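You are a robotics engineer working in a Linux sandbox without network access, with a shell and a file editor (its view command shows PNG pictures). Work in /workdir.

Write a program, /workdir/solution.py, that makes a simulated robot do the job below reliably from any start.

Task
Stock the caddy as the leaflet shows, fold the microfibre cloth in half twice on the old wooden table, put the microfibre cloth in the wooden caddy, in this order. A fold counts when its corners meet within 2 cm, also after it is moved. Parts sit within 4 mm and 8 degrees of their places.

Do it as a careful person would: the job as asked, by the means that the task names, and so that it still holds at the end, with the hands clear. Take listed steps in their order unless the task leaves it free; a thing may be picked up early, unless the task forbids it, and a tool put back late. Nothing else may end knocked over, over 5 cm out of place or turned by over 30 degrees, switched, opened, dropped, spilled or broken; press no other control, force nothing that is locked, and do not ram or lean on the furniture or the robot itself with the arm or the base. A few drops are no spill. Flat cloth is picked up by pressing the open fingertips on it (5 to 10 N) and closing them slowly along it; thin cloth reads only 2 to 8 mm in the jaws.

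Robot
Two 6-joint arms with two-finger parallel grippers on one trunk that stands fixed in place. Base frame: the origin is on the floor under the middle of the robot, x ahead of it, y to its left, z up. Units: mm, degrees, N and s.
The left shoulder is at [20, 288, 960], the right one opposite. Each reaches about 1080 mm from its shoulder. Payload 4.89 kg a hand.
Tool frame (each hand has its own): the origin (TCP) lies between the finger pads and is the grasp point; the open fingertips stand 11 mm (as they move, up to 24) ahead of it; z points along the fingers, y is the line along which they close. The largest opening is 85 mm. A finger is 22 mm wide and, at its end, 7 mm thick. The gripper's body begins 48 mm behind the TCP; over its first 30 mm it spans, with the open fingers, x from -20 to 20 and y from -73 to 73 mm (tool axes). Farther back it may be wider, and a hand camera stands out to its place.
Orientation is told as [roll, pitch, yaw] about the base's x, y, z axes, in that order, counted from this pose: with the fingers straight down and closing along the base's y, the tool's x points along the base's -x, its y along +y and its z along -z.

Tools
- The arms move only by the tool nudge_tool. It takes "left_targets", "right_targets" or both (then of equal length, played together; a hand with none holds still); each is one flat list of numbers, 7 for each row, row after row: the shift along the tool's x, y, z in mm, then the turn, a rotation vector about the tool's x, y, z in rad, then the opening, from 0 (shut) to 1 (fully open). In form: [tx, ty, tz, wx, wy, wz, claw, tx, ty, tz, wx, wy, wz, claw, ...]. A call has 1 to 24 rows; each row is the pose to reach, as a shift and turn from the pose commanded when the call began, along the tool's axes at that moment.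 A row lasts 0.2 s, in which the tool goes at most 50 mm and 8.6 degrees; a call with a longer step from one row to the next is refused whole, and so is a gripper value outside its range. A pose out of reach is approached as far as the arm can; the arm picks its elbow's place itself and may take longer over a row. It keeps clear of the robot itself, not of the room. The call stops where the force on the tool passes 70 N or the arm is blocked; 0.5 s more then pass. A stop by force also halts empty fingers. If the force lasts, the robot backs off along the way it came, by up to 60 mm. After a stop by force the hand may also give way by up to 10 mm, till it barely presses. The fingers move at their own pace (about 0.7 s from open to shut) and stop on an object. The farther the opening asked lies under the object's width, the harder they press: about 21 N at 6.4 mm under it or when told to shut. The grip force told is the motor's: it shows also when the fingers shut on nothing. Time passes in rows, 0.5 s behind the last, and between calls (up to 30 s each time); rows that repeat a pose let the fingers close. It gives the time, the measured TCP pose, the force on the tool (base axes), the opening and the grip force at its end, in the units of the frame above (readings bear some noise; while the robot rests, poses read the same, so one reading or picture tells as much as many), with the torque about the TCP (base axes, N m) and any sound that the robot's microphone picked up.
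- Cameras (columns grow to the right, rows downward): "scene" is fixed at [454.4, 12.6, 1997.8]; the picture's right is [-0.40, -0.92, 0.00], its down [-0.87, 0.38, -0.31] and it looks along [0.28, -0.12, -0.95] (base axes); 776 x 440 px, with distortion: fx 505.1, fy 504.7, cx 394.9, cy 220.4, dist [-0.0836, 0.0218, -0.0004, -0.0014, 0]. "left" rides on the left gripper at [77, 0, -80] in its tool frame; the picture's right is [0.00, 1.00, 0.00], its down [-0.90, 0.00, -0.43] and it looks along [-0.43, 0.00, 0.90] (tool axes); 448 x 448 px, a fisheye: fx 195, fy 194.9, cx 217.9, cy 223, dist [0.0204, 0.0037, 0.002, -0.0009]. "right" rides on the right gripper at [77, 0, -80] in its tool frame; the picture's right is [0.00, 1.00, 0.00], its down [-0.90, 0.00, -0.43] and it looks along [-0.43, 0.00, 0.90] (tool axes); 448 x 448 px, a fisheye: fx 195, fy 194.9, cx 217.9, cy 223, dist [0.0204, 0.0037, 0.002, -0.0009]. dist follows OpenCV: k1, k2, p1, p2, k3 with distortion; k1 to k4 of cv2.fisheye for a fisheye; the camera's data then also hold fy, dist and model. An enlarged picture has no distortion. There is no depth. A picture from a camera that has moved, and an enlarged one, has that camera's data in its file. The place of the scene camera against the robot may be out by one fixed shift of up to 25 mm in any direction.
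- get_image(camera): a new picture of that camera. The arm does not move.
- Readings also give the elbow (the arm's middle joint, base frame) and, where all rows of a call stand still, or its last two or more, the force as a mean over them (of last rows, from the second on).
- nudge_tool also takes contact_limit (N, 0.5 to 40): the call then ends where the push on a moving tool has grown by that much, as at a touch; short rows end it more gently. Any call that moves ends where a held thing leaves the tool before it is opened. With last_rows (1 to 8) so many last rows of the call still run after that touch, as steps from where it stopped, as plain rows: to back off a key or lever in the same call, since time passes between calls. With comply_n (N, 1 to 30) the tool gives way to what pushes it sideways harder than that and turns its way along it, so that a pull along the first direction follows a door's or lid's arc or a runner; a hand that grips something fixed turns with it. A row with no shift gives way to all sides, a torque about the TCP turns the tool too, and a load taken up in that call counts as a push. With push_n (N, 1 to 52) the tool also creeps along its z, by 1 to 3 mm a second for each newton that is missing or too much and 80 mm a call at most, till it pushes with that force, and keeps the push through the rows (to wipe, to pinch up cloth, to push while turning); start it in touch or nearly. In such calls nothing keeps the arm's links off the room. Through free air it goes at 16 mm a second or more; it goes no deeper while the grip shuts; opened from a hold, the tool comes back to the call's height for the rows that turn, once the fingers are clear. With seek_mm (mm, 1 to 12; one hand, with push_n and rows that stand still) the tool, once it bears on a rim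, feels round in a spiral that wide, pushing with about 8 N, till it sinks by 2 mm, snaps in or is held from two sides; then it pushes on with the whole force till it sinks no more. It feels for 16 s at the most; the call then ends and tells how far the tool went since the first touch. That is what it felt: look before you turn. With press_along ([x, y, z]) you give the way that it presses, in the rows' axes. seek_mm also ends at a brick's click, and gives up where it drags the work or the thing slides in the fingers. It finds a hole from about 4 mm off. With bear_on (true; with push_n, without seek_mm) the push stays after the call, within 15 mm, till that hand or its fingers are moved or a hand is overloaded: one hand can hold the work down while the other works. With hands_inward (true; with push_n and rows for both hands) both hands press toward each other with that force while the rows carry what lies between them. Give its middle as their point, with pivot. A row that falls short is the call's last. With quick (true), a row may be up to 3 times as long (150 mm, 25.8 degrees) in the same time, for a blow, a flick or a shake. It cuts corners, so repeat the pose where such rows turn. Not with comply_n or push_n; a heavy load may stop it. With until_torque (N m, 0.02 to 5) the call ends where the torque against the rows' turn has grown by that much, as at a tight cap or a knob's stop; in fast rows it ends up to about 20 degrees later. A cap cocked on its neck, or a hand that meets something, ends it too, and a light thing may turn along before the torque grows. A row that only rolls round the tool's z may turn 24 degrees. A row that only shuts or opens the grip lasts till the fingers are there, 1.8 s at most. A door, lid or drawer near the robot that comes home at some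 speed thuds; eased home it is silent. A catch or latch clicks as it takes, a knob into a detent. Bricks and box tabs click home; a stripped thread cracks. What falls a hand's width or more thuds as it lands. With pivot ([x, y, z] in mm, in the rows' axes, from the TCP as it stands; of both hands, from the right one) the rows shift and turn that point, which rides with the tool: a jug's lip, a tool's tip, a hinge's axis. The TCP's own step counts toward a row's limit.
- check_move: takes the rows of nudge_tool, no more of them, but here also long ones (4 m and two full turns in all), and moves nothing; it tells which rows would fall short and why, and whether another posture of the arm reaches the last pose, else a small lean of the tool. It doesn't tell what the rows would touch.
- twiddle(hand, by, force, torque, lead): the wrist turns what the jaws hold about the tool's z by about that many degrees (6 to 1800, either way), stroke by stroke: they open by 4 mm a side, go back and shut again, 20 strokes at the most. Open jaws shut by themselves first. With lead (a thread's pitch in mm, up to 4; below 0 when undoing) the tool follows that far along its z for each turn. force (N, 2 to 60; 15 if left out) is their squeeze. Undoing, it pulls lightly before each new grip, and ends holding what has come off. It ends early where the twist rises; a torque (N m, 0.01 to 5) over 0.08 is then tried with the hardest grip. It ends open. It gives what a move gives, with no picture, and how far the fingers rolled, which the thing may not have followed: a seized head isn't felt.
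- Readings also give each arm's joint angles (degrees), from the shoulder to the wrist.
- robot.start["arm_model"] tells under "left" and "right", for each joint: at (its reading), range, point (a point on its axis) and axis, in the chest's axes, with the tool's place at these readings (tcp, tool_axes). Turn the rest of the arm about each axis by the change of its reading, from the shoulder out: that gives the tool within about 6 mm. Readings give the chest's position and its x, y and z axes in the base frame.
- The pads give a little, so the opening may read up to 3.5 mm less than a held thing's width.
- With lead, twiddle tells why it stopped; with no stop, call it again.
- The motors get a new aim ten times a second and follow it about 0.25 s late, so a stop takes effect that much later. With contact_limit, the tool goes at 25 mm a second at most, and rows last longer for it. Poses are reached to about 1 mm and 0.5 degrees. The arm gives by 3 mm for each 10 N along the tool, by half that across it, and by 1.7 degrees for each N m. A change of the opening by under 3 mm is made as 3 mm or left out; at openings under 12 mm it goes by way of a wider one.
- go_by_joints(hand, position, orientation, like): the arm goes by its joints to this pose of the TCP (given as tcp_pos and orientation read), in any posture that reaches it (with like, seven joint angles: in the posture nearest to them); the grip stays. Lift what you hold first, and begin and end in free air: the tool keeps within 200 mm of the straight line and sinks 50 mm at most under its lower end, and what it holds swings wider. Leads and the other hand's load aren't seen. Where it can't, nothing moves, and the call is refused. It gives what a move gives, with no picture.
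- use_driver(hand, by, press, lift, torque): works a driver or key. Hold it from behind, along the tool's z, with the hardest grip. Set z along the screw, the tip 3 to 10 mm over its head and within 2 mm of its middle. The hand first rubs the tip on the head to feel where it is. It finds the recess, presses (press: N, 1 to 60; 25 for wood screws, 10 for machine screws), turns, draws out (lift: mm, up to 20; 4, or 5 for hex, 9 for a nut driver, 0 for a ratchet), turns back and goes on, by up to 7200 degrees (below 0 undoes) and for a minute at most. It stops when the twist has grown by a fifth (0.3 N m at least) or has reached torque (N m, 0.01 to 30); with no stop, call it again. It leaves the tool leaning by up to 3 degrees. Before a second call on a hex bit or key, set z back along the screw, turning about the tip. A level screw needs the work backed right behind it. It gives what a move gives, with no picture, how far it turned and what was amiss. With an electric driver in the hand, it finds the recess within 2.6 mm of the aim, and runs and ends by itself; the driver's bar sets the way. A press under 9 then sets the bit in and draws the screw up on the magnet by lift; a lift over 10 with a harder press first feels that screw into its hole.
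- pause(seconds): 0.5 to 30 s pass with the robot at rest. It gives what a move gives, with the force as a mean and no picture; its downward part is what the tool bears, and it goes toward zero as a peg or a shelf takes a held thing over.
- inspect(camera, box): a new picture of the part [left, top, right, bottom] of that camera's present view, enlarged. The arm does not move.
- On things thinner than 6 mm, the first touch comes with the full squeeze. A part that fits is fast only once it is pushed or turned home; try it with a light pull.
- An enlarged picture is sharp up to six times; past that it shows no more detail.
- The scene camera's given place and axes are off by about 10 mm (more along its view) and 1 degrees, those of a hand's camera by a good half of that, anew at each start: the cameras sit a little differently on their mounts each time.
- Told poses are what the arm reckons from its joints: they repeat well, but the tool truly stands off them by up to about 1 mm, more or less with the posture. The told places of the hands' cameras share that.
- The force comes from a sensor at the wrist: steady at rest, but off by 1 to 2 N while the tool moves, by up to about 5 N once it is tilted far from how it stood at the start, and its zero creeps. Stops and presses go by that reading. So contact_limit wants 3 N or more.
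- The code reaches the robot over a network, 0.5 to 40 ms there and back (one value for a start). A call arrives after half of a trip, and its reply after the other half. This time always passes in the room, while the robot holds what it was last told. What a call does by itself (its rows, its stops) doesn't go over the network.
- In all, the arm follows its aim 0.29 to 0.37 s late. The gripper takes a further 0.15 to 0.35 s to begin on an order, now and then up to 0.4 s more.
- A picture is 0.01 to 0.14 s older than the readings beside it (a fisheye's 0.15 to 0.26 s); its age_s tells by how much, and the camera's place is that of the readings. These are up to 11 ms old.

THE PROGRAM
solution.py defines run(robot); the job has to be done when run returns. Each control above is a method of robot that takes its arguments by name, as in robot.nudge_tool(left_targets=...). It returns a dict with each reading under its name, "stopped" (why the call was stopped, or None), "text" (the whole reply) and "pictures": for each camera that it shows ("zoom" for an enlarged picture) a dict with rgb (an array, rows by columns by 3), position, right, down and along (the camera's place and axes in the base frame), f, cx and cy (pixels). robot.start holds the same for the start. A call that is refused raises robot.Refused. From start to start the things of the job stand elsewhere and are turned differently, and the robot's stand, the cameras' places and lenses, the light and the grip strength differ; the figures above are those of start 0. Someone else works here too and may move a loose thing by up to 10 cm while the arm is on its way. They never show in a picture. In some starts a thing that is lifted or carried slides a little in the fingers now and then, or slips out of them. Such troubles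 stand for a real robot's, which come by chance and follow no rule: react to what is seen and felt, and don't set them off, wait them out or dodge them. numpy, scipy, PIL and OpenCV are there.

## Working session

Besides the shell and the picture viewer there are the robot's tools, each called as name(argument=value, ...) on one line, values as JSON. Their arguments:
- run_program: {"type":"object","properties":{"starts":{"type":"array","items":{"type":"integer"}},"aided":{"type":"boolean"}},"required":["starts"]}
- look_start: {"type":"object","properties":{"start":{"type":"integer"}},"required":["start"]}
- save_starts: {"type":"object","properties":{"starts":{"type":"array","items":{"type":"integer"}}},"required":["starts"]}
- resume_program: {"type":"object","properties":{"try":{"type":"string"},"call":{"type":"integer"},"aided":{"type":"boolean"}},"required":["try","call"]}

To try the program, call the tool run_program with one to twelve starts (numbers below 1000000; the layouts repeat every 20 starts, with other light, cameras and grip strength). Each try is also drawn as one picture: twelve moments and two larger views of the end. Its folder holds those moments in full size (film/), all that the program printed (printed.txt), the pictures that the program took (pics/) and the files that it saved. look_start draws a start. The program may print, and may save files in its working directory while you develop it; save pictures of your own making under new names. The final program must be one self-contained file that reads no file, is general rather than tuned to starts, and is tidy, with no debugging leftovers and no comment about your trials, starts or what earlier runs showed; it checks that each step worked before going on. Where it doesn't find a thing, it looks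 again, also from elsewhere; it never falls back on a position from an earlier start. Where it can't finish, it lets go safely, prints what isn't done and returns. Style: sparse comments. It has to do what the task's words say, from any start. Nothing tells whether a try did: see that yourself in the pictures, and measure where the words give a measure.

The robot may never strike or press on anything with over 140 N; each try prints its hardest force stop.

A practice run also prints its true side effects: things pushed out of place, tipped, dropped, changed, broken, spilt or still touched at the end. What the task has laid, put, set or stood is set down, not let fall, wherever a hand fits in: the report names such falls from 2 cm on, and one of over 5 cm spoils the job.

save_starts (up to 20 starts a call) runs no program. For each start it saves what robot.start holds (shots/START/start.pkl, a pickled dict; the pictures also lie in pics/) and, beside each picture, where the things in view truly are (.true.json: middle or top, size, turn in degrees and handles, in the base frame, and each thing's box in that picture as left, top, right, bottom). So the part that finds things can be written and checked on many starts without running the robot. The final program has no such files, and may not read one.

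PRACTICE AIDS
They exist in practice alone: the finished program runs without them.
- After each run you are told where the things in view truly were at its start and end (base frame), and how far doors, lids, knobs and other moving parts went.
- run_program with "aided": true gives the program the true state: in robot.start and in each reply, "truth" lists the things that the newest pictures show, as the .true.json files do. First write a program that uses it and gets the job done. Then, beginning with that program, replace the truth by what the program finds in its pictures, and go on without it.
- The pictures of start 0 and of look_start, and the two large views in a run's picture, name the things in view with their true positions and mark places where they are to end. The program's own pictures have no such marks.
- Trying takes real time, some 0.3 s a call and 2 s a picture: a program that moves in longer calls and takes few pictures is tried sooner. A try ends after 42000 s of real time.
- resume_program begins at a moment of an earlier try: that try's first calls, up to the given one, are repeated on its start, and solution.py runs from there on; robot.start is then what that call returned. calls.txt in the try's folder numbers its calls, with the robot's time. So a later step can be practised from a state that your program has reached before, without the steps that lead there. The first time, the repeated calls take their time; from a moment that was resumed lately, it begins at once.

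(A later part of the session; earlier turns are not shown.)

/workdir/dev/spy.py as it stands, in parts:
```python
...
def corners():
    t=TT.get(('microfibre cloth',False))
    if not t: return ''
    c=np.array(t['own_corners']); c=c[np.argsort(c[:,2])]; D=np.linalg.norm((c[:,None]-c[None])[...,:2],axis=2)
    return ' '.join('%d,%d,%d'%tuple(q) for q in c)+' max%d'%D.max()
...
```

run_program(starts=[300,301,302,303,304,305,306,307,308,309,314,319])

```text
start 300: the program ran to its end; ended at 457 s after 202 calls; force stops 0; side effects: none; picture: runs/026_start300/film.png
truly, at the start (base frame, mm): wooden caddy middle [730.0, -178.0, 765.0], turned -90.0 degrees; orange screw jar middle [574.0, -337.0, 780.0], turned 13.0 degrees; green grease tub middle [591.0, -418.0, 776.0], turned -176.0 degrees; blue cleaner can middle [662.0, -322.0, 806.0], turned -71.0 degrees; yellow oil bottle middle [955.0, -360.0, 801.0], turned -166.0 degrees; small black torch middle [817.0, -436.0, 809.0], turned 41.0 degrees; red round brush middle [727.0, -393.0, 803.0], turned -77.0 degrees; microfibre cloth middle [700.0, 125.0, 753.0], its own corners [[553.0, 310.0, 754.0], [519.0, -11.0, 753.0], [839.0, -53.0, 754.0], [874.0, 269.0, 753.0]], 100% lying open; old wooden table top [890.0, 150.0, 750.0], turned -90.0 degrees; wooden caddy top [676.0, -178.0, 756.0], turned -90.0 degrees
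truly, at the end (base frame, mm): wooden caddy middle [730.0, -178.0, 765.0], turned -90.0 degrees; orange screw jar middle [849.0, -236.0, 786.0], turned 14.0 degrees; green grease tub middle [851.0, -121.0, 782.0], turned -177.0 degrees; blue cleaner can middle [805.0, -179.0, 812.0], turned -70.0 degrees; yellow oil bottle middle [797.0, -254.0, 807.0], turned 150.0 degrees; small black torch middle [867.0, -178.0, 815.0], turned 41.0 degrees; red round brush middle [799.0, -103.0, 809.0], turned -150.0 degrees; microfibre cloth middle [673.0, -171.0, 768.0], its own corners [[587.0, -248.0, 768.0], [596.0, -252.0, 777.0], [598.0, -252.0, 759.0], [594.0, -244.0, 764.0]], 27% lying open; old wooden table top [890.0, 150.0, 750.0], turned -90.0 degrees; wooden caddy top [675.0, -177.0, 756.0], turned -90.0 degrees; vice jaw middle [490.0, 630.0, 820.0], slid to 0.0 (shut 0.0, open 80.0); vice screw bar middle [415.0, 630.0, 796.0], turned to 0.0 degrees (shut 0.0, open 200.0)
truly, parts that move: vice jaw slides from 0 (shut) to 80 (open) mm: 0 at the start, 0 to 0 on the way, 0 at the end; vice screw bar turns from 0 (shut) to 200 (open) degrees: 0 at the start, 0 to 0 on the way, 0 at the end
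Done: the caddy is stocked, and the cloth lies in it, folded twice.

start 301: the program ran to its end; ended at 407 s after 192 calls; force stops 0; side effects: none; picture: runs/026_start301/film.png
truly, at the start (base frame, mm): wooden caddy middle [698.0, -45.0, 765.0], turned -90.0 degrees; orange screw jar middle [534.0, -260.0, 780.0], turned -48.0 degrees; green grease tub middle [734.0, -195.0, 776.0], turned 138.0 degrees; blue cleaner can middle [920.0, -193.0, 806.0], turned 117.0 degrees; yellow oil bottle middle [842.0, -247.0, 801.0], turned -49.0 degrees; small black torch middle [916.0, -115.0, 809.0], turned 91.0 degrees; red round brush middle [605.0, -225.0, 803.0], turned -70.0 degrees; microfibre cloth middle [760.0, 253.0, 753.0], its own corners [[575.0, 400.0, 754.0], [613.0, 79.0, 753.0], [934.0, 111.0, 754.0], [896.0, 432.0, 753.0]], 100% lying open; old wooden table top [890.0, 300.0, 750.0], turned -90.0 degrees; wooden caddy top [643.0, -45.0, 756.0], turned -90.0 degrees
truly, at the end (base frame, mm): wooden caddy middle [695.0, -44.0, 765.0], turned -90.0 degrees; orange screw jar middle [815.0, -101.0, 786.0], turned -49.0 degrees; green grease tub middle [816.0, 14.0, 782.0], turned 139.0 degrees; blue cleaner can middle [770.0, -44.0, 812.0], turned 132.0 degrees; yellow oil bottle middle [763.0, -120.0, 807.0], turned -87.0 degrees; small black torch middle [833.0, -43.0, 815.0], turned 83.0 degrees; red round brush middle [764.0, 33.0, 809.0], turned -139.0 degrees; microfibre cloth middle [637.0, -41.0, 768.0], its own corners [[557.0, -121.0, 769.0], [564.0, -122.0, 776.0], [568.0, -132.0, 759.0], [564.0, -121.0, 764.0]], 27% lying open; old wooden table top [890.0, 300.0, 750.0], turned -90.0 degrees; wooden caddy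 top [641.0, -44.0, 756.0], turned -90.0 degrees; vice jaw middle [490.0, 780.0, 820.0], slid to 0.0 (shut 0.0, open 80.0); vice screw bar middle [415.0, 780.0, 796.0], turned to 0.0 degrees (shut 0.0, open 200.0)
truly, parts that move: vice jaw slides from 0 (shut) to 80 (open) mm: 0 at the start, 0 to 0 on the way, 0 at the end; vice screw bar turns from 0 (shut) to 200 (open) degrees: 0 at the start, 0 to 0 on the way, 0 at the end
Done: the caddy is stocked, and the cloth lies in it, folded twice.

start 302: the program ran to its end; ended at 419 s after 193 calls; force stops 0; side effects: none; picture: runs/026_start302/film.png
truly, at the start (base frame, mm): wooden caddy middle [631.0, -246.0, 765.0], turned -91.0 degrees; orange screw jar middle [488.0, -463.0, 780.0], turned 3.0 degrees; green grease tub middle [612.0, -403.0, 776.0], turned -89.0 degrees; blue cleaner can middle [855.0, -442.0, 806.0], turned 109.0 degrees; yellow oil bottle middle [487.0, -387.0, 801.0], turned 18.0 degrees; small black torch middle [702.0, -410.0, 809.0], turned 39.0 degrees; red round brush middle [553.0, -384.0, 803.0], turned -89.0 degrees; microfibre cloth middle [661.0, 97.0, 753.0], its own corners [[479.0, 249.0, 754.0], [510.0, -73.0, 753.0], [832.0, -49.0, 754.0], [801.0, 273.0, 753.0]], 100% lying open; old wooden table top [840.0, 100.0, 750.0], turned -90.0 degrees; wooden caddy top [576.0, -245.0, 756.0], turned -91.0 degrees
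truly, at the end (base frame, mm): wooden caddy middle [631.0, -246.0, 765.0], turned -91.0 degrees; orange screw jar middle [749.0, -306.0, 786.0], turned -4.0 degrees; green grease tub middle [754.0, -190.0, 782.0], turned -89.0 degrees; blue cleaner can middle [707.0, -247.0, 812.0], turned 109.0 degrees; yellow oil bottle middle [698.0, -323.0, 807.0], turned -86.0 degrees; small black torch middle [768.0, -248.0, 815.0], turned 39.0 degrees; red round brush middle [700.0, -170.0, 809.0], turned -179.0 degrees; microfibre cloth middle [576.0, -240.0, 768.0], its own corners [[491.0, -315.0, 768.0], [501.0, -316.0, 777.0], [505.0, -327.0, 759.0], [498.0, -318.0, 764.0]], 27% lying open; old wooden table top [840.0, 100.0, 750.0], turned -90.0 degrees; wooden caddy top [576.0, -245.0, 756.0], turned -91.0 degrees; vice jaw middle [440.0, 580.0, 820.0], slid to 0.0 (shut 0.0, open 80.0); vice screw bar middle [365.0, 580.0, 796.0], turned to 0.0 degrees (shut 0.0, open 200.0); leaflet middle [1005.0, -156.0, 883.0], turned -101.0 degrees
truly, parts that move: vice jaw slides from 0 (shut) to 80 (open) mm: 0 at the start, 0 to 0 on the way, 0 at the end; vice screw bar turns from 0 (shut) to 200 (open) degrees: 0 at the start, 0 to 0 on the way, 0 at the end
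Done: the caddy is stocked, and the cloth lies in it, folded twice.

start 303: the program ran to its end; ended at 427 s after 192 calls; force stops 0; side effects: none; picture: runs/026_start303/film.png
truly, at the start (base frame, mm): wooden caddy middle [668.0, -184.0, 765.0], turned -92.0 degrees; orange screw jar middle [842.0, -378.0, 780.0], turned -126.0 degrees; green grease tub middle [531.0, -407.0, 776.0], turned -71.0 degrees; blue cleaner can middle [654.0, -363.0, 806.0], turned -85.0 degrees; yellow oil bottle middle [725.0, -339.0, 801.0], turned 103.0 degrees; small black torch middle [462.0, -405.0, 809.0], turned -10.0 degrees; red round brush middle [686.0, -415.0, 803.0], turned -128.0 degrees; microfibre cloth middle [697.0, 112.0, 753.0], its own corners [[503.0, 248.0, 754.0], [561.0, -70.0, 753.0], [879.0, -19.0, 754.0], [822.0, 299.0, 753.0]], 100% lying open; old wooden table top [840.0, 150.0, 750.0], turned -90.0 degrees; wooden caddy top [614.0, -182.0, 756.0], turned -92.0 degrees
truly, at the end (base frame, mm): wooden caddy middle [668.0, -184.0, 765.0], turned -92.0 degrees; orange screw jar middle [785.0, -247.0, 786.0], turned -126.0 degrees; green grease tub middle [793.0, -132.0, 782.0], turned -71.0 degrees; blue cleaner can middle [745.0, -187.0, 812.0], turned -85.0 degrees; yellow oil bottle middle [734.0, -264.0, 807.0], turned 22.0 degrees; small black torch middle [806.0, -188.0, 815.0], turned -11.0 degrees; red round brush middle [740.0, -110.0, 809.0], turned 149.0 degrees; microfibre cloth middle [613.0, -176.0, 768.0], its own corners [[529.0, -255.0, 768.0], [537.0, -257.0, 776.0], [525.0, -243.0, 759.0], [537.0, -249.0, 764.0]], 26% lying open; old wooden table top [840.0, 150.0, 750.0], turned -90.0 degrees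; wooden caddy top [614.0, -182.0, 756.0], turned -92.0 degrees; vice jaw middle [440.0, 630.0, 820.0], slid to 0.0 (shut 0.0, open 80.0); vice screw bar middle [365.0, 630.0, 796.0], turned to 0.0 degrees (shut 0.0, open 200.0); leaflet middle [1000.0, -1.0, 883.0], turned -100.0 degrees; tumbler middle [750.0, 500.0, 796.0], turned -90.0 degrees
truly, parts that move: vice jaw slides from 0 (shut) to 80 (open) mm: 0 at the start, 0 to 0 on the way, 0 at the end; vice screw bar turns from 0 (shut) to 200 (open) degrees: 0 at the start, 0 to 0 on the way, 0 at the end
Done: the caddy is stocked, and the cloth lies in it, folded twice.

start 304: the program ran to its end; ended at 440 s after 190 calls; force stops 0; side effects: none; picture: runs/026_start304/film.png
truly, at the start (base frame, mm): wooden caddy middle [690.0, -135.0, 765.0], turned -87.0 degrees; orange screw jar middle [495.0, -327.0, 780.0], turned 145.0 degrees; green grease tub middle [587.0, -296.0, 776.0], turned -70.0 degrees; blue cleaner can middle [974.0, -211.0, 806.0], turned -67.0 degrees; yellow oil bottle middle [783.0, -374.0, 801.0], turned -39.0 degrees; small black torch middle [867.0, -293.0, 809.0], turned 1.0 degrees; red round brush middle [705.0, -288.0, 803.0], turned -92.0 degrees; microfibre cloth middle [668.0, 205.0, 753.0], its own corners [[465.0, 327.0, 754.0], [546.0, 14.0, 753.0], [860.0, 87.0, 754.0], [779.0, 401.0, 753.0]], 100% lying open; old wooden table top [840.0, 200.0, 750.0], turned -90.0 degrees; wooden caddy top [636.0, -138.0, 756.0], turned -87.0 degrees; leaflet middle [1027.0, 82.0, 883.0], turned -96.0 degrees; tumbler middle [750.0, 550.0, 796.0], turned -90.0 degrees
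truly, at the end (base frame, mm): wooden caddy middle [690.0, -135.0, 765.0], turned -87.0 degrees; orange screw jar middle [812.0, -186.0, 786.0], turned 145.0 degrees; green grease tub middle [808.0, -71.0, 782.0], turned -70.0 degrees; blue cleaner can middle [765.0, -131.0, 812.0], turned -55.0 degrees; yellow oil bottle middle [762.0, -207.0, 807.0], turned -77.0 degrees; small black torch middle [828.0, -127.0, 815.0], turned 4.0 degrees; red round brush middle [754.0, -56.0, 809.0], turned -167.0 degrees; microfibre cloth middle [631.0, -131.0, 768.0], its own corners [[553.0, -211.0, 769.0], [562.0, -211.0, 777.0], [560.0, -218.0, 759.0], [558.0, -214.0, 765.0]], 27% lying open; old wooden table top [840.0, 200.0, 750.0], turned -90.0 degrees; wooden caddy top [636.0, -138.0, 756.0], turned -87.0 degrees; vice jaw middle [440.0, 680.0, 820.0], slid to 0.0 (shut 0.0, open 80.0); vice screw bar middle [365.0, 680.0, 796.0], turned to 0.0 degrees (shut 0.0, open 200.0); tumbler middle [750.0, 550.0, 796.0], turned -90.0 degrees
truly, parts that move: vice jaw slides from 0 (shut) to 80 (open) mm: 0 at the start, 0 to 0 on the way, 0 at the end; vice screw bar turns from 0 (shut) to 200 (open) degrees: 0 at the start, 0 to 0 on the way, 0 at the end
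Done: the caddy is stocked, and the cloth lies in it, folded twice.

start 305: the program ran to its end; ended at 442 s after 194 calls; force stops 0; side effects: none; picture: runs/026_start305/film.png
truly, at the start (base frame, mm): wooden caddy middle [678.0, -143.0, 765.0], turned -90.0 degrees; orange screw jar middle [522.0, -328.0, 780.0], turned 2.0 degrees; green grease tub middle [644.0, -310.0, 776.0], turned -93.0 degrees; blue cleaner can middle [912.0, -334.0, 806.0], turned 153.0 degrees; yellow oil bottle middle [834.0, -379.0, 801.0], turned -28.0 degrees; small black torch middle [756.0, -325.0, 809.0], turned -168.0 degrees; red round brush middle [729.0, -376.0, 803.0], turned -82.0 degrees; microfibre cloth middle [680.0, 223.0, 753.0], its own corners [[509.0, 386.0, 754.0], [518.0, 63.0, 753.0], [841.0, 66.0, 754.0], [832.0, 389.0, 753.0]], 100% lying open; old wooden table top [840.0, 200.0, 750.0], turned -90.0 degrees; wooden caddy top [624.0, -143.0, 756.0], turned -90.0 degrees
truly, at the end (base frame, mm): wooden caddy middle [678.0, -143.0, 765.0], turned -90.0 degrees; orange screw jar middle [798.0, -200.0, 786.0], turned 2.0 degrees; green grease tub middle [800.0, -85.0, 782.0], turned -93.0 degrees; blue cleaner can middle [754.0, -143.0, 812.0], turned 145.0 degrees; yellow oil bottle middle [747.0, -219.0, 807.0], turned 3.0 degrees; small black torch middle [816.0, -143.0, 815.0], turned -168.0 degrees; red round brush middle [747.0, -67.0, 809.0], turned -74.0 degrees; microfibre cloth middle [620.0, -139.0, 768.0], its own corners [[539.0, -217.0, 769.0], [549.0, -217.0, 777.0], [549.0, -226.0, 759.0], [546.0, -221.0, 764.0]], 27% lying open; old wooden table top [840.0, 200.0, 750.0], turned -90.0 degrees; wooden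 caddy top [624.0, -143.0, 756.0], turned -90.0 degrees; vice jaw middle [440.0, 680.0, 820.0], slid to 0.0 (shut 0.0, open 80.0); vice screw bar middle [365.0, 680.0, 796.0], turned to 0.0 degrees (shut 0.0, open 200.0); tumbler middle [750.0, 550.0, 796.0], turned -90.0 degrees
truly, parts that move: vice jaw slides from 0 (shut) to 80 (open) mm: 0 at the start, 0 to 0 on the way, 0 at the end; vice screw bar turns from 0 (shut) to 200 (open) degrees: 0 at the start, 0 to 0 on the way, 0 at the end
Done: the caddy is stocked, and the cloth lies in it, folded twice.

start 306: the program ran to its end; ended at 427 s after 191 calls; force stops 0; side effects: none; picture: runs/026_start306/film.png
truly, at the start (base frame, mm): wooden caddy middle [722.0, -184.0, 765.0], turned -87.0 degrees; orange screw jar middle [534.0, -348.0, 780.0], turned 60.0 degrees; green grease tub middle [743.0, -342.0, 776.0], turned -72.0 degrees; blue cleaner can middle [561.0, -428.0, 806.0], turned -101.0 degrees; yellow oil bottle middle [938.0, -328.0, 801.0], turned 58.0 degrees; small black torch middle [796.0, -415.0, 809.0], turned -5.0 degrees; red round brush middle [677.0, -394.0, 803.0], turned -95.0 degrees; microfibre cloth middle [721.0, 116.0, 753.0], its own corners [[570.0, 298.0, 754.0], [543.0, -24.0, 753.0], [863.0, -59.0, 754.0], [892.0, 264.0, 753.0]], 100% lying open; old wooden table top [890.0, 150.0, 750.0], turned -90.0 degrees; wooden caddy top [668.0, -186.0, 756.0], turned -87.0 degrees
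truly, at the end (base frame, mm): wooden caddy middle [722.0, -184.0, 765.0], turned -87.0 degrees; orange screw jar middle [846.0, -236.0, 786.0], turned 57.0 degrees; green grease tub middle [842.0, -120.0, 782.0], turned -72.0 degrees; blue cleaner can middle [799.0, -179.0, 812.0], turned -101.0 degrees; yellow oil bottle middle [795.0, -256.0, 807.0], turned 103.0 degrees; small black torch middle [861.0, -177.0, 815.0], turned -1.0 degrees; red round brush middle [788.0, -104.0, 809.0], turned -171.0 degrees; microfibre cloth middle [668.0, -182.0, 768.0], its own corners [[587.0, -267.0, 766.0], [595.0, -268.0, 776.0], [605.0, -270.0, 759.0], [594.0, -259.0, 763.0]], 27% lying open; old wooden table top [890.0, 150.0, 750.0], turned -90.0 degrees; wooden caddy top [668.0, -186.0, 756.0], turned -87.0 degrees; vice jaw middle [490.0, 630.0, 820.0], slid to 0.0 (shut 0.0, open 80.0); vice screw bar middle [415.0, 630.0, 796.0], turned to 0.0 degrees (shut 0.0, open 200.0); leaflet middle [1054.0, -37.0, 883.0], turned -92.0 degrees
truly, parts that move: vice jaw slides from 0 (shut) to 80 (open) mm: 0 at the start, 0 to 0 on the way, 0 at the end; vice screw bar turns from 0 (shut) to 200 (open) degrees: 0 at the start, 0 to 0 on the way, 0 at the end
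Done: the caddy is stocked, and the cloth lies in it, folded twice.

start 307: the program ran to its end; ended at 457 s after 199 calls; force stops 0; side effects: none; picture: runs/026_start307/film.png
truly, at the start (base frame, mm): wooden caddy middle [748.0, -131.0, 765.0], turned -89.0 degrees; orange screw jar middle [688.0, -296.0, 780.0], turned 10.0 degrees; green grease tub middle [828.0, -351.0, 776.0], turned 2.0 degrees; blue cleaner can middle [762.0, -304.0, 806.0], turned -98.0 degrees; yellow oil bottle middle [910.0, -367.0, 801.0], turned -10.0 degrees; small black torch middle [855.0, -276.0, 809.0], turned -133.0 degrees; red round brush middle [769.0, -367.0, 803.0], turned -93.0 degrees; microfibre cloth middle [753.0, 187.0, 753.0], its own corners [[569.0, 336.0, 754.0], [604.0, 15.0, 753.0], [926.0, 43.0, 754.0], [891.0, 365.0, 753.0]], 100% lying open; old wooden table top [940.0, 200.0, 750.0], turned -90.0 degrees; wooden caddy top [694.0, -132.0, 756.0], turned -89.0 degrees
truly, at the end (base frame, mm): wooden caddy middle [748.0, -131.0, 765.0], turned -89.0 degrees; orange screw jar middle [870.0, -187.0, 786.0], turned 26.0 degrees; green grease tub middle [869.0, -70.0, 782.0], turned 2.0 degrees; blue cleaner can middle [825.0, -129.0, 812.0], turned -98.0 degrees; yellow oil bottle middle [819.0, -206.0, 807.0], turned -101.0 degrees; small black torch middle [885.0, -127.0, 815.0], turned -117.0 degrees; red round brush middle [816.0, -54.0, 809.0], turned -161.0 degrees; microfibre cloth middle [696.0, -129.0, 768.0], its own corners [[613.0, -212.0, 767.0], [625.0, -211.0, 777.0], [616.0, -203.0, 759.0], [626.0, -210.0, 764.0]], 27% lying open; old wooden table top [940.0, 200.0, 750.0], turned -90.0 degrees; wooden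 caddy top [694.0, -132.0, 756.0], turned -89.0 degrees; vice jaw middle [540.0, 680.0, 820.0], slid to 0.0 (shut 0.0, open 80.0); vice screw bar middle [465.0, 680.0, 796.0], turned to 0.0 degrees (shut 0.0, open 200.0); leaflet middle [1087.0, -85.0, 883.0], turned -97.0 degrees
truly, parts that move: vice jaw slides from 0 (shut) to 80 (open) mm: 0 at the start, 0 to 0 on the way, 0 at the end; vice screw bar turns from 0 (shut) to 200 (open) degrees: 0 at the start, 0 to 0 on the way, 0 at the end
Done: the caddy is stocked, and the cloth lies in it, folded twice.

start 308: the program ran to its end; ended at 416 s after 184 calls; force stops 0; side effects: none; picture: runs/026_start308/film.png
truly, at the start (base frame, mm): wooden caddy middle [687.0, -43.0, 765.0], turned -90.0 degrees; orange screw jar middle [584.0, -208.0, 780.0], turned 5.0 degrees; green grease tub middle [775.0, -261.0, 776.0], turned -66.0 degrees; blue cleaner can middle [899.0, -132.0, 806.0], turned -12.0 degrees; yellow oil bottle middle [995.0, -226.0, 801.0], turned -85.0 degrees; small black torch middle [900.0, -206.0, 809.0], turned -12.0 degrees; red round brush middle [700.0, -234.0, 803.0], turned -113.0 degrees; microfibre cloth middle [721.0, 296.0, 753.0], its own corners [[572.0, 480.0, 754.0], [540.0, 158.0, 753.0], [860.0, 119.0, 754.0], [893.0, 441.0, 753.0]], 100% lying open; old wooden table top [890.0, 300.0, 750.0], turned -90.0 degrees; wooden caddy top [633.0, -42.0, 756.0], turned -90.0 degrees
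truly, at the end (base frame, mm): wooden caddy middle [687.0, -42.0, 765.0], turned -90.0 degrees; orange screw jar middle [807.0, -100.0, 786.0], turned 5.0 degrees; green grease tub middle [809.0, 16.0, 782.0], turned -65.0 degrees; blue cleaner can middle [762.0, -42.0, 812.0], turned -12.0 degrees; yellow oil bottle middle [755.0, -118.0, 807.0], turned -123.0 degrees; small black torch middle [824.0, -41.0, 815.0], turned -12.0 degrees; red round brush middle [756.0, 34.0, 809.0], turned 179.0 degrees; microfibre cloth middle [634.0, -36.0, 768.0], its own corners [[549.0, -115.0, 768.0], [559.0, -119.0, 776.0], [559.0, -117.0, 759.0], [553.0, -107.0, 764.0]], 27% lying open; old wooden table top [890.0, 300.0, 750.0], turned -90.0 degrees; wooden caddy top [633.0, -42.0, 756.0], turned -90.0 degrees; vice jaw middle [490.0, 780.0, 820.0], slid to 0.0 (shut 0.0, open 80.0); vice screw bar middle [415.0, 780.0, 796.0], turned to 0.0 degrees (shut 0.0, open 200.0)
truly, parts that move: vice jaw slides from 0 (shut) to 80 (open) mm: 0 at the start, 0 to 0 on the way, 0 at the end; vice screw bar turns from 0 (shut) to 200 (open) degrees: 0 at the start, 0 to 0 on the way, 0 at the end
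Done: the caddy is stocked, and the cloth lies in it, folded twice.

start 309: the program ran to its end; ended at 401 s after 188 calls; force stops 0; side effects: none; picture: runs/026_start309/film.png
truly, at the start (base frame, mm): wooden caddy middle [632.0, -157.0, 765.0], turned -90.0 degrees; orange screw jar middle [569.0, -312.0, 780.0], turned -98.0 degrees; green grease tub middle [712.0, -386.0, 776.0], turned 70.0 degrees; blue cleaner can middle [868.0, -179.0, 806.0], turned 130.0 degrees; yellow oil bottle middle [847.0, -265.0, 801.0], turned -93.0 degrees; small black torch middle [488.0, -312.0, 809.0], turned 94.0 degrees; red round brush middle [657.0, -316.0, 803.0], turned -118.0 degrees; microfibre cloth middle [659.0, 183.0, 753.0], its own corners [[518.0, 373.0, 754.0], [473.0, 52.0, 753.0], [792.0, 1.0, 754.0], [837.0, 322.0, 753.0]], 100% lying open; old wooden table top [840.0, 200.0, 750.0], turned -90.0 degrees; wooden caddy top [578.0, -157.0, 756.0], turned -90.0 degrees
truly, at the end (base frame, mm): wooden caddy middle [632.0, -157.0, 765.0], turned -90.0 degrees; orange screw jar middle [751.0, -215.0, 786.0], turned -99.0 degrees; green grease tub middle [753.0, -100.0, 782.0], turned 69.0 degrees; blue cleaner can middle [707.0, -158.0, 812.0], turned 131.0 degrees; yellow oil bottle middle [700.0, -233.0, 807.0], turned -131.0 degrees; small black torch middle [769.0, -157.0, 815.0], turned 94.0 degrees; red round brush middle [701.0, -82.0, 809.0], turned 172.0 degrees; microfibre cloth middle [571.0, -153.0, 768.0], its own corners [[489.0, -232.0, 769.0], [499.0, -232.0, 777.0], [496.0, -236.0, 759.0], [494.0, -232.0, 764.0]], 27% lying open; old wooden table top [840.0, 200.0, 750.0], turned -90.0 degrees; wooden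 caddy top [577.0, -157.0, 756.0], turned -90.0 degrees; vice jaw middle [440.0, 680.0, 820.0], slid to 0.0 (shut 0.0, open 80.0); vice screw bar middle [365.0, 680.0, 796.0], turned to 0.0 degrees (shut 0.0, open 200.0); tumbler middle [750.0, 550.0, 796.0], turned -90.0 degrees
truly, parts that move: vice jaw slides from 0 (shut) to 80 (open) mm: 0 at the start, 0 to 0 on the way, 0 at the end; vice screw bar turns from 0 (shut) to 200 (open) degrees: 0 at the start, 0 to 0 on the way, 0 at the end
Done: the caddy is stocked, and the cloth lies in it, folded twice.

start 314: the program ran to its end; ended at 416 s after 188 calls; force stops 0; side effects: none; picture: runs/026_start314/film.png
truly, at the start (base frame, mm): wooden caddy middle [731.0, -183.0, 765.0], turned -88.0 degrees; orange screw jar middle [677.0, -357.0, 780.0], turned 96.0 degrees; green grease tub middle [588.0, -339.0, 776.0], turned -100.0 degrees; blue cleaner can middle [584.0, -440.0, 806.0], turned -61.0 degrees; yellow oil bottle middle [835.0, -401.0, 801.0], turned -178.0 degrees; small black torch middle [1026.0, -310.0, 809.0], turned 103.0 degrees; red round brush middle [744.0, -370.0, 803.0], turned -79.0 degrees; microfibre cloth middle [796.0, 116.0, 753.0], its own corners [[600.0, 249.0, 754.0], [663.0, -68.0, 753.0], [981.0, -12.0, 754.0], [918.0, 305.0, 753.0]], 100% lying open; old wooden table top [940.0, 150.0, 750.0], turned -90.0 degrees; wooden caddy top [677.0, -185.0, 756.0], turned -88.0 degrees
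truly, at the end (base frame, mm): wooden caddy middle [731.0, -183.0, 765.0], turned -88.0 degrees; orange screw jar middle [853.0, -235.0, 786.0], turned 96.0 degrees; green grease tub middle [850.0, -119.0, 782.0], turned -99.0 degrees; blue cleaner can middle [806.0, -179.0, 812.0], turned -69.0 degrees; yellow oil bottle middle [803.0, -256.0, 807.0], turned -178.0 degrees; small black torch middle [868.0, -176.0, 815.0], turned 179.0 degrees; red round brush middle [797.0, -104.0, 809.0], turned 138.0 degrees; microfibre cloth middle [675.0, -183.0, 768.0], its own corners [[594.0, -267.0, 768.0], [606.0, -266.0, 777.0], [604.0, -265.0, 759.0], [600.0, -263.0, 764.0]], 27% lying open; old wooden table top [940.0, 150.0, 750.0], turned -90.0 degrees; wooden caddy top [677.0, -185.0, 756.0], turned -88.0 degrees; vice jaw middle [540.0, 630.0, 820.0], slid to 0.0 (shut 0.0, open 80.0); vice screw bar middle [465.0, 630.0, 796.0], turned to 0.0 degrees (shut 0.0, open 200.0)
truly, parts that move: vice jaw slides from 0 (shut) to 80 (open) mm: 0 at the start, 0 to 0 on the way, 0 at the end; vice screw bar turns from 0 (shut) to 200 (open) degrees: 0 at the start, 0 to 0 on the way, 0 at the end
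Done: the caddy is stocked, and the cloth lies in it, folded twice.

start 319: the program ran to its end; ended at 439 s after 198 calls; force stops 0; side effects: none; picture: runs/026_start319/film.png
truly, at the start (base frame, mm): wooden caddy middle [762.0, -96.0, 765.0], turned -91.0 degrees; orange screw jar middle [629.0, -278.0, 780.0], turned -50.0 degrees; green grease tub middle [830.0, -306.0, 776.0], turned -79.0 degrees; blue cleaner can middle [987.0, -277.0, 806.0], turned 95.0 degrees; yellow oil bottle middle [896.0, -319.0, 801.0], turned -89.0 degrees; small black torch middle [913.0, -247.0, 809.0], turned -14.0 degrees; red round brush middle [756.0, -321.0, 803.0], turned -90.0 degrees; microfibre cloth middle [772.0, 272.0, 753.0], its own corners [[642.0, 469.0, 754.0], [579.0, 152.0, 753.0], [895.0, 83.0, 754.0], [958.0, 400.0, 753.0]], 100% lying open; old wooden table top [940.0, 250.0, 750.0], turned -90.0 degrees; wooden caddy top [707.0, -95.0, 756.0], turned -91.0 degrees
truly, at the end (base frame, mm): wooden caddy middle [762.0, -96.0, 765.0], turned -91.0 degrees; orange screw jar middle [881.0, -156.0, 786.0], turned -65.0 degrees; green grease tub middle [885.0, -41.0, 782.0], turned -79.0 degrees; blue cleaner can middle [838.0, -99.0, 812.0], turned 96.0 degrees; yellow oil bottle middle [828.0, -174.0, 807.0], turned -172.0 degrees; small black torch middle [899.0, -98.0, 815.0], turned -21.0 degrees; red round brush middle [832.0, -21.0, 809.0], turned -165.0 degrees; microfibre cloth middle [707.0, -93.0, 768.0], its own corners [[618.0, -170.0, 766.0], [627.0, -168.0, 776.0], [632.0, -170.0, 759.0], [628.0, -167.0, 764.0]], 27% lying open; old wooden table top [940.0, 250.0, 750.0], turned -90.0 degrees; wooden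 caddy top [707.0, -95.0, 756.0], turned -91.0 degrees; vice jaw middle [540.0, 730.0, 820.0], slid to 0.0 (shut 0.0, open 80.0); vice screw bar middle [465.0, 730.0, 796.0], turned to 0.0 degrees (shut 0.0, open 200.0); leaflet middle [1104.0, 36.0, 883.0], turned -76.0 degrees
truly, parts that move: vice jaw slides from 0 (shut) to 80 (open) mm: 0 at the start, 0 to 0 on the way, 0 at the end; vice screw bar turns from 0 (shut) to 200 (open) degrees: 0 at the start, 0 to 0 on the way, 0 at the end
Done: the caddy is stocked, and the cloth lies in it, folded twice.
```

```bash
cd /workdir && cmp solution.py bak/solution_026.py && ls runs/026_start300 && cat runs/026_start300/printed.txt | head -5; cat dev/t_fold2.py; cat dev/rep.py
cat > dev/judge.py <<'EOF'
"""Corner distances from pasted end corners."""
import numpy as np
def show(s,c):
    c=np.array(c,float); D=c[:,None]-c[None]; H=np.linalg.norm(D[...,:2],axis=2); S=np.linalg.norm(D,axis=2)
    print(s,'plan max %.1f'%H.max(),' 3D max %.1f'%S.max(),' L1-L4',(c[2]-c[1]).astype(int),' L2-L3',(c[3]-c[0]).astype(int))
R={300:[[587,-248,768],[596,-252,777],[598,-252,759],[594,-244,764]],
301:[[557,-121,769],[564,-122,776],[568,-132,759],[564,-121,764]],
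302:[[491,-315,768],[501,-316,777],[505,-327,759],[498,-318,764]],
303:[[529,-255,768],[537,-257,776],[525,-243,759],[537,-249,764]],
304:[[553,-211,769],[562,-211,777],[560,-218,759],[558,-214,765]],
305:[[539,-217,769],[549,-217,777],[549,-226,759],[546,-221,764]],
306:[[587,-267,766],[595,-268,776],[605,-270,759],[594,-259,763]],
307:[[613,-212,767],[625,-211,777],[616,-203,759],[626,-210,764]],
308:[[549,-115,768],[559,-119,776],[559,-117,759],[553,-107,764]],
309:[[489,-232,769],[499,-232,777],[496,-236,759],[494,-232,764]],
314:[[594,-267,768],[606,-266,777],[604,-265,759],[600,-263,764]],
319:[[618,-170,766],[627,-168,776],[632,-170,759],[628,-167,764]]}
if __name__=='__main__':
    for s,c in R.items(): show(s,c)
EOF
python dev/judge.py
```

```text
calls.txt
film
film.png
pics
printed.txt
solution.py
Done: the caddy is stocked, and the cloth lies in it, folded twice.
import os,glob; os.environ['PARTS']='head geo see items scene'
exec(open('/workdir/dev/lib.py').read())
def cl(e):
    t=[t for t in e['truth'] or [] if 'cloth' in t['name']]
    return np.array(t[0]['own_corners']) if t else None
for r in sys.argv[1:]:
  for d in sorted(glob.glob(f'/workdir/runs/{r}_start*')):
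    L,T=load(d.split('/')[-1]); I=[i for i,e in enumerate(L) if e['left'][0][2]<800 and 35<e['w']<60]; P=[L[i] for i in I]
    if len(P)<2: continue
    out=[d.split('start')[1]]
    e=P[0]; c=cl(e)
    nl,nr,fr,fl=c; u=unit(at(fr+fl-nr-nl,0)); v=np.cross(UP,u); M=c.mean(0)
    a,b=(e['left'][0]-M)@v,(e['p']-M)@v
    out+=['f1 d %.1f r %.1f'%(-(a+b)/2,np.degrees((a-b)/250))]
    c=cl(P[1]); out+=['-> far %d,%d'%tuple((c[2]-c[3])[:2]),'near %d,%d'%tuple((c[1]-c[0])[:2])]
    M=c.mean(0); u=unit(at(c[2]+c[3]-c[0]-c[1],0)); v=np.cross(UP,u)
    a,b=(P[1]['left'][0]-M)@u,(P[1]['p']-M)@u
    out+=['| f2 d %.1f r %.1f lat %.0f yaw %.1f'%(-(a+b)/2,np.degrees((b-a)/120),(P[1]['p']-M)@v,heading(u))]
    c=cl(L[I[1]+1])[[2,3,0,1]]; out+=[' '.join('%d,%d'%tuple(q[:2]) for q in c-c[1]),'max %d'%cdist(c[:,:2],c[:,:2]).max(),'3d %d'%cdist(c,c).max()]
    print(*out)
import sys,glob,re
for d in sorted(glob.glob(f'/workdir/runs/{sys.argv[1]}_start*'),key=lambda d:int(d.split('start')[1])):
    try: L=open(d+'/notes.txt').read().split('\n')
    except Exception: print(d,'no notes'); continue
    print('##',d.split('_')[-1],L[-2][:30])
    last=None
    for i,l in enumerate(L):
        if re.search('RETRY|STOP|again|seek|drag|heard|reach|Error',l) or ('TRUTH' in l and ('caddy' in l or not re.search(r'\] [0-3]$',l))): print('  ',l[:130])
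        elif ' held ' in l:
            v=[abs(float(x)) for x in re.findall(r'-?\d+\.\d*',l)[:7]]
            if v[0]<0.4 or max(v[1:4])>3.5 or max(v[4:7])>2.5: print('  ',l[:130])
        elif ' locate ' in l and ' 2 10 ' in l:
            if float(l.split(' 2 10 ')[1].split()[0])<0.4: print('  ',l[:110])
        elif 'in place' in l and float(l.split()[-1])<0.85: print('  ',l)
        elif ' pinch ' in l: print('    pinch',re.findall(r'\((\d+\.\d)',l))
        elif '  true ' in l:
            if l!=last and int(l.split('max')[1])<400: print('  ',l.strip()[5:], '|', re.sub(r' +',' ',L[i-2].split(']')[1])[:7])
            last=l
300 plan max 11.7  3D max 18.1  L1-L4 [  2   0 -18]  L2-L3 [ 7  4 -4]
301 plan max 15.6  3D max 20.1  L1-L4 [  4 -10 -17]  L2-L3 [ 7  0 -5]
302 plan max 18.4  3D max 21.5  L1-L4 [  4 -11 -18]  L2-L3 [ 7 -3 -4]
303 plan max 18.4  3D max 25.1  L1-L4 [-12  14 -17]  L2-L3 [ 8  6 -4]
304 plan max 9.9  3D max 19.4  L1-L4 [ -2  -7 -18]  L2-L3 [ 5 -3 -4]
305 plan max 13.5  3D max 20.1  L1-L4 [  0  -9 -18]  L2-L3 [ 7 -4 -5]
306 plan max 18.2  3D max 19.8  L1-L4 [ 10  -2 -17]  L2-L3 [ 7  8 -3]
307 plan max 13.2  3D max 21.7  L1-L4 [ -9   8 -18]  L2-L3 [13  2 -3]
308 plan max 13.4  3D max 18.0  L1-L4 [  0   2 -17]  L2-L3 [ 4  8 -4]
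309 plan max 10.0  3D max 18.7  L1-L4 [ -3  -4 -18]  L2-L3 [ 5  0 -5]
314 plan max 12.0  3D max 18.1  L1-L4 [ -2   1 -18]  L2-L3 [ 6  4 -4]
319 plan max 14.0  3D max 17.8  L1-L4 [  5  -2 -17]  L2-L3 [10  3 -2]
```

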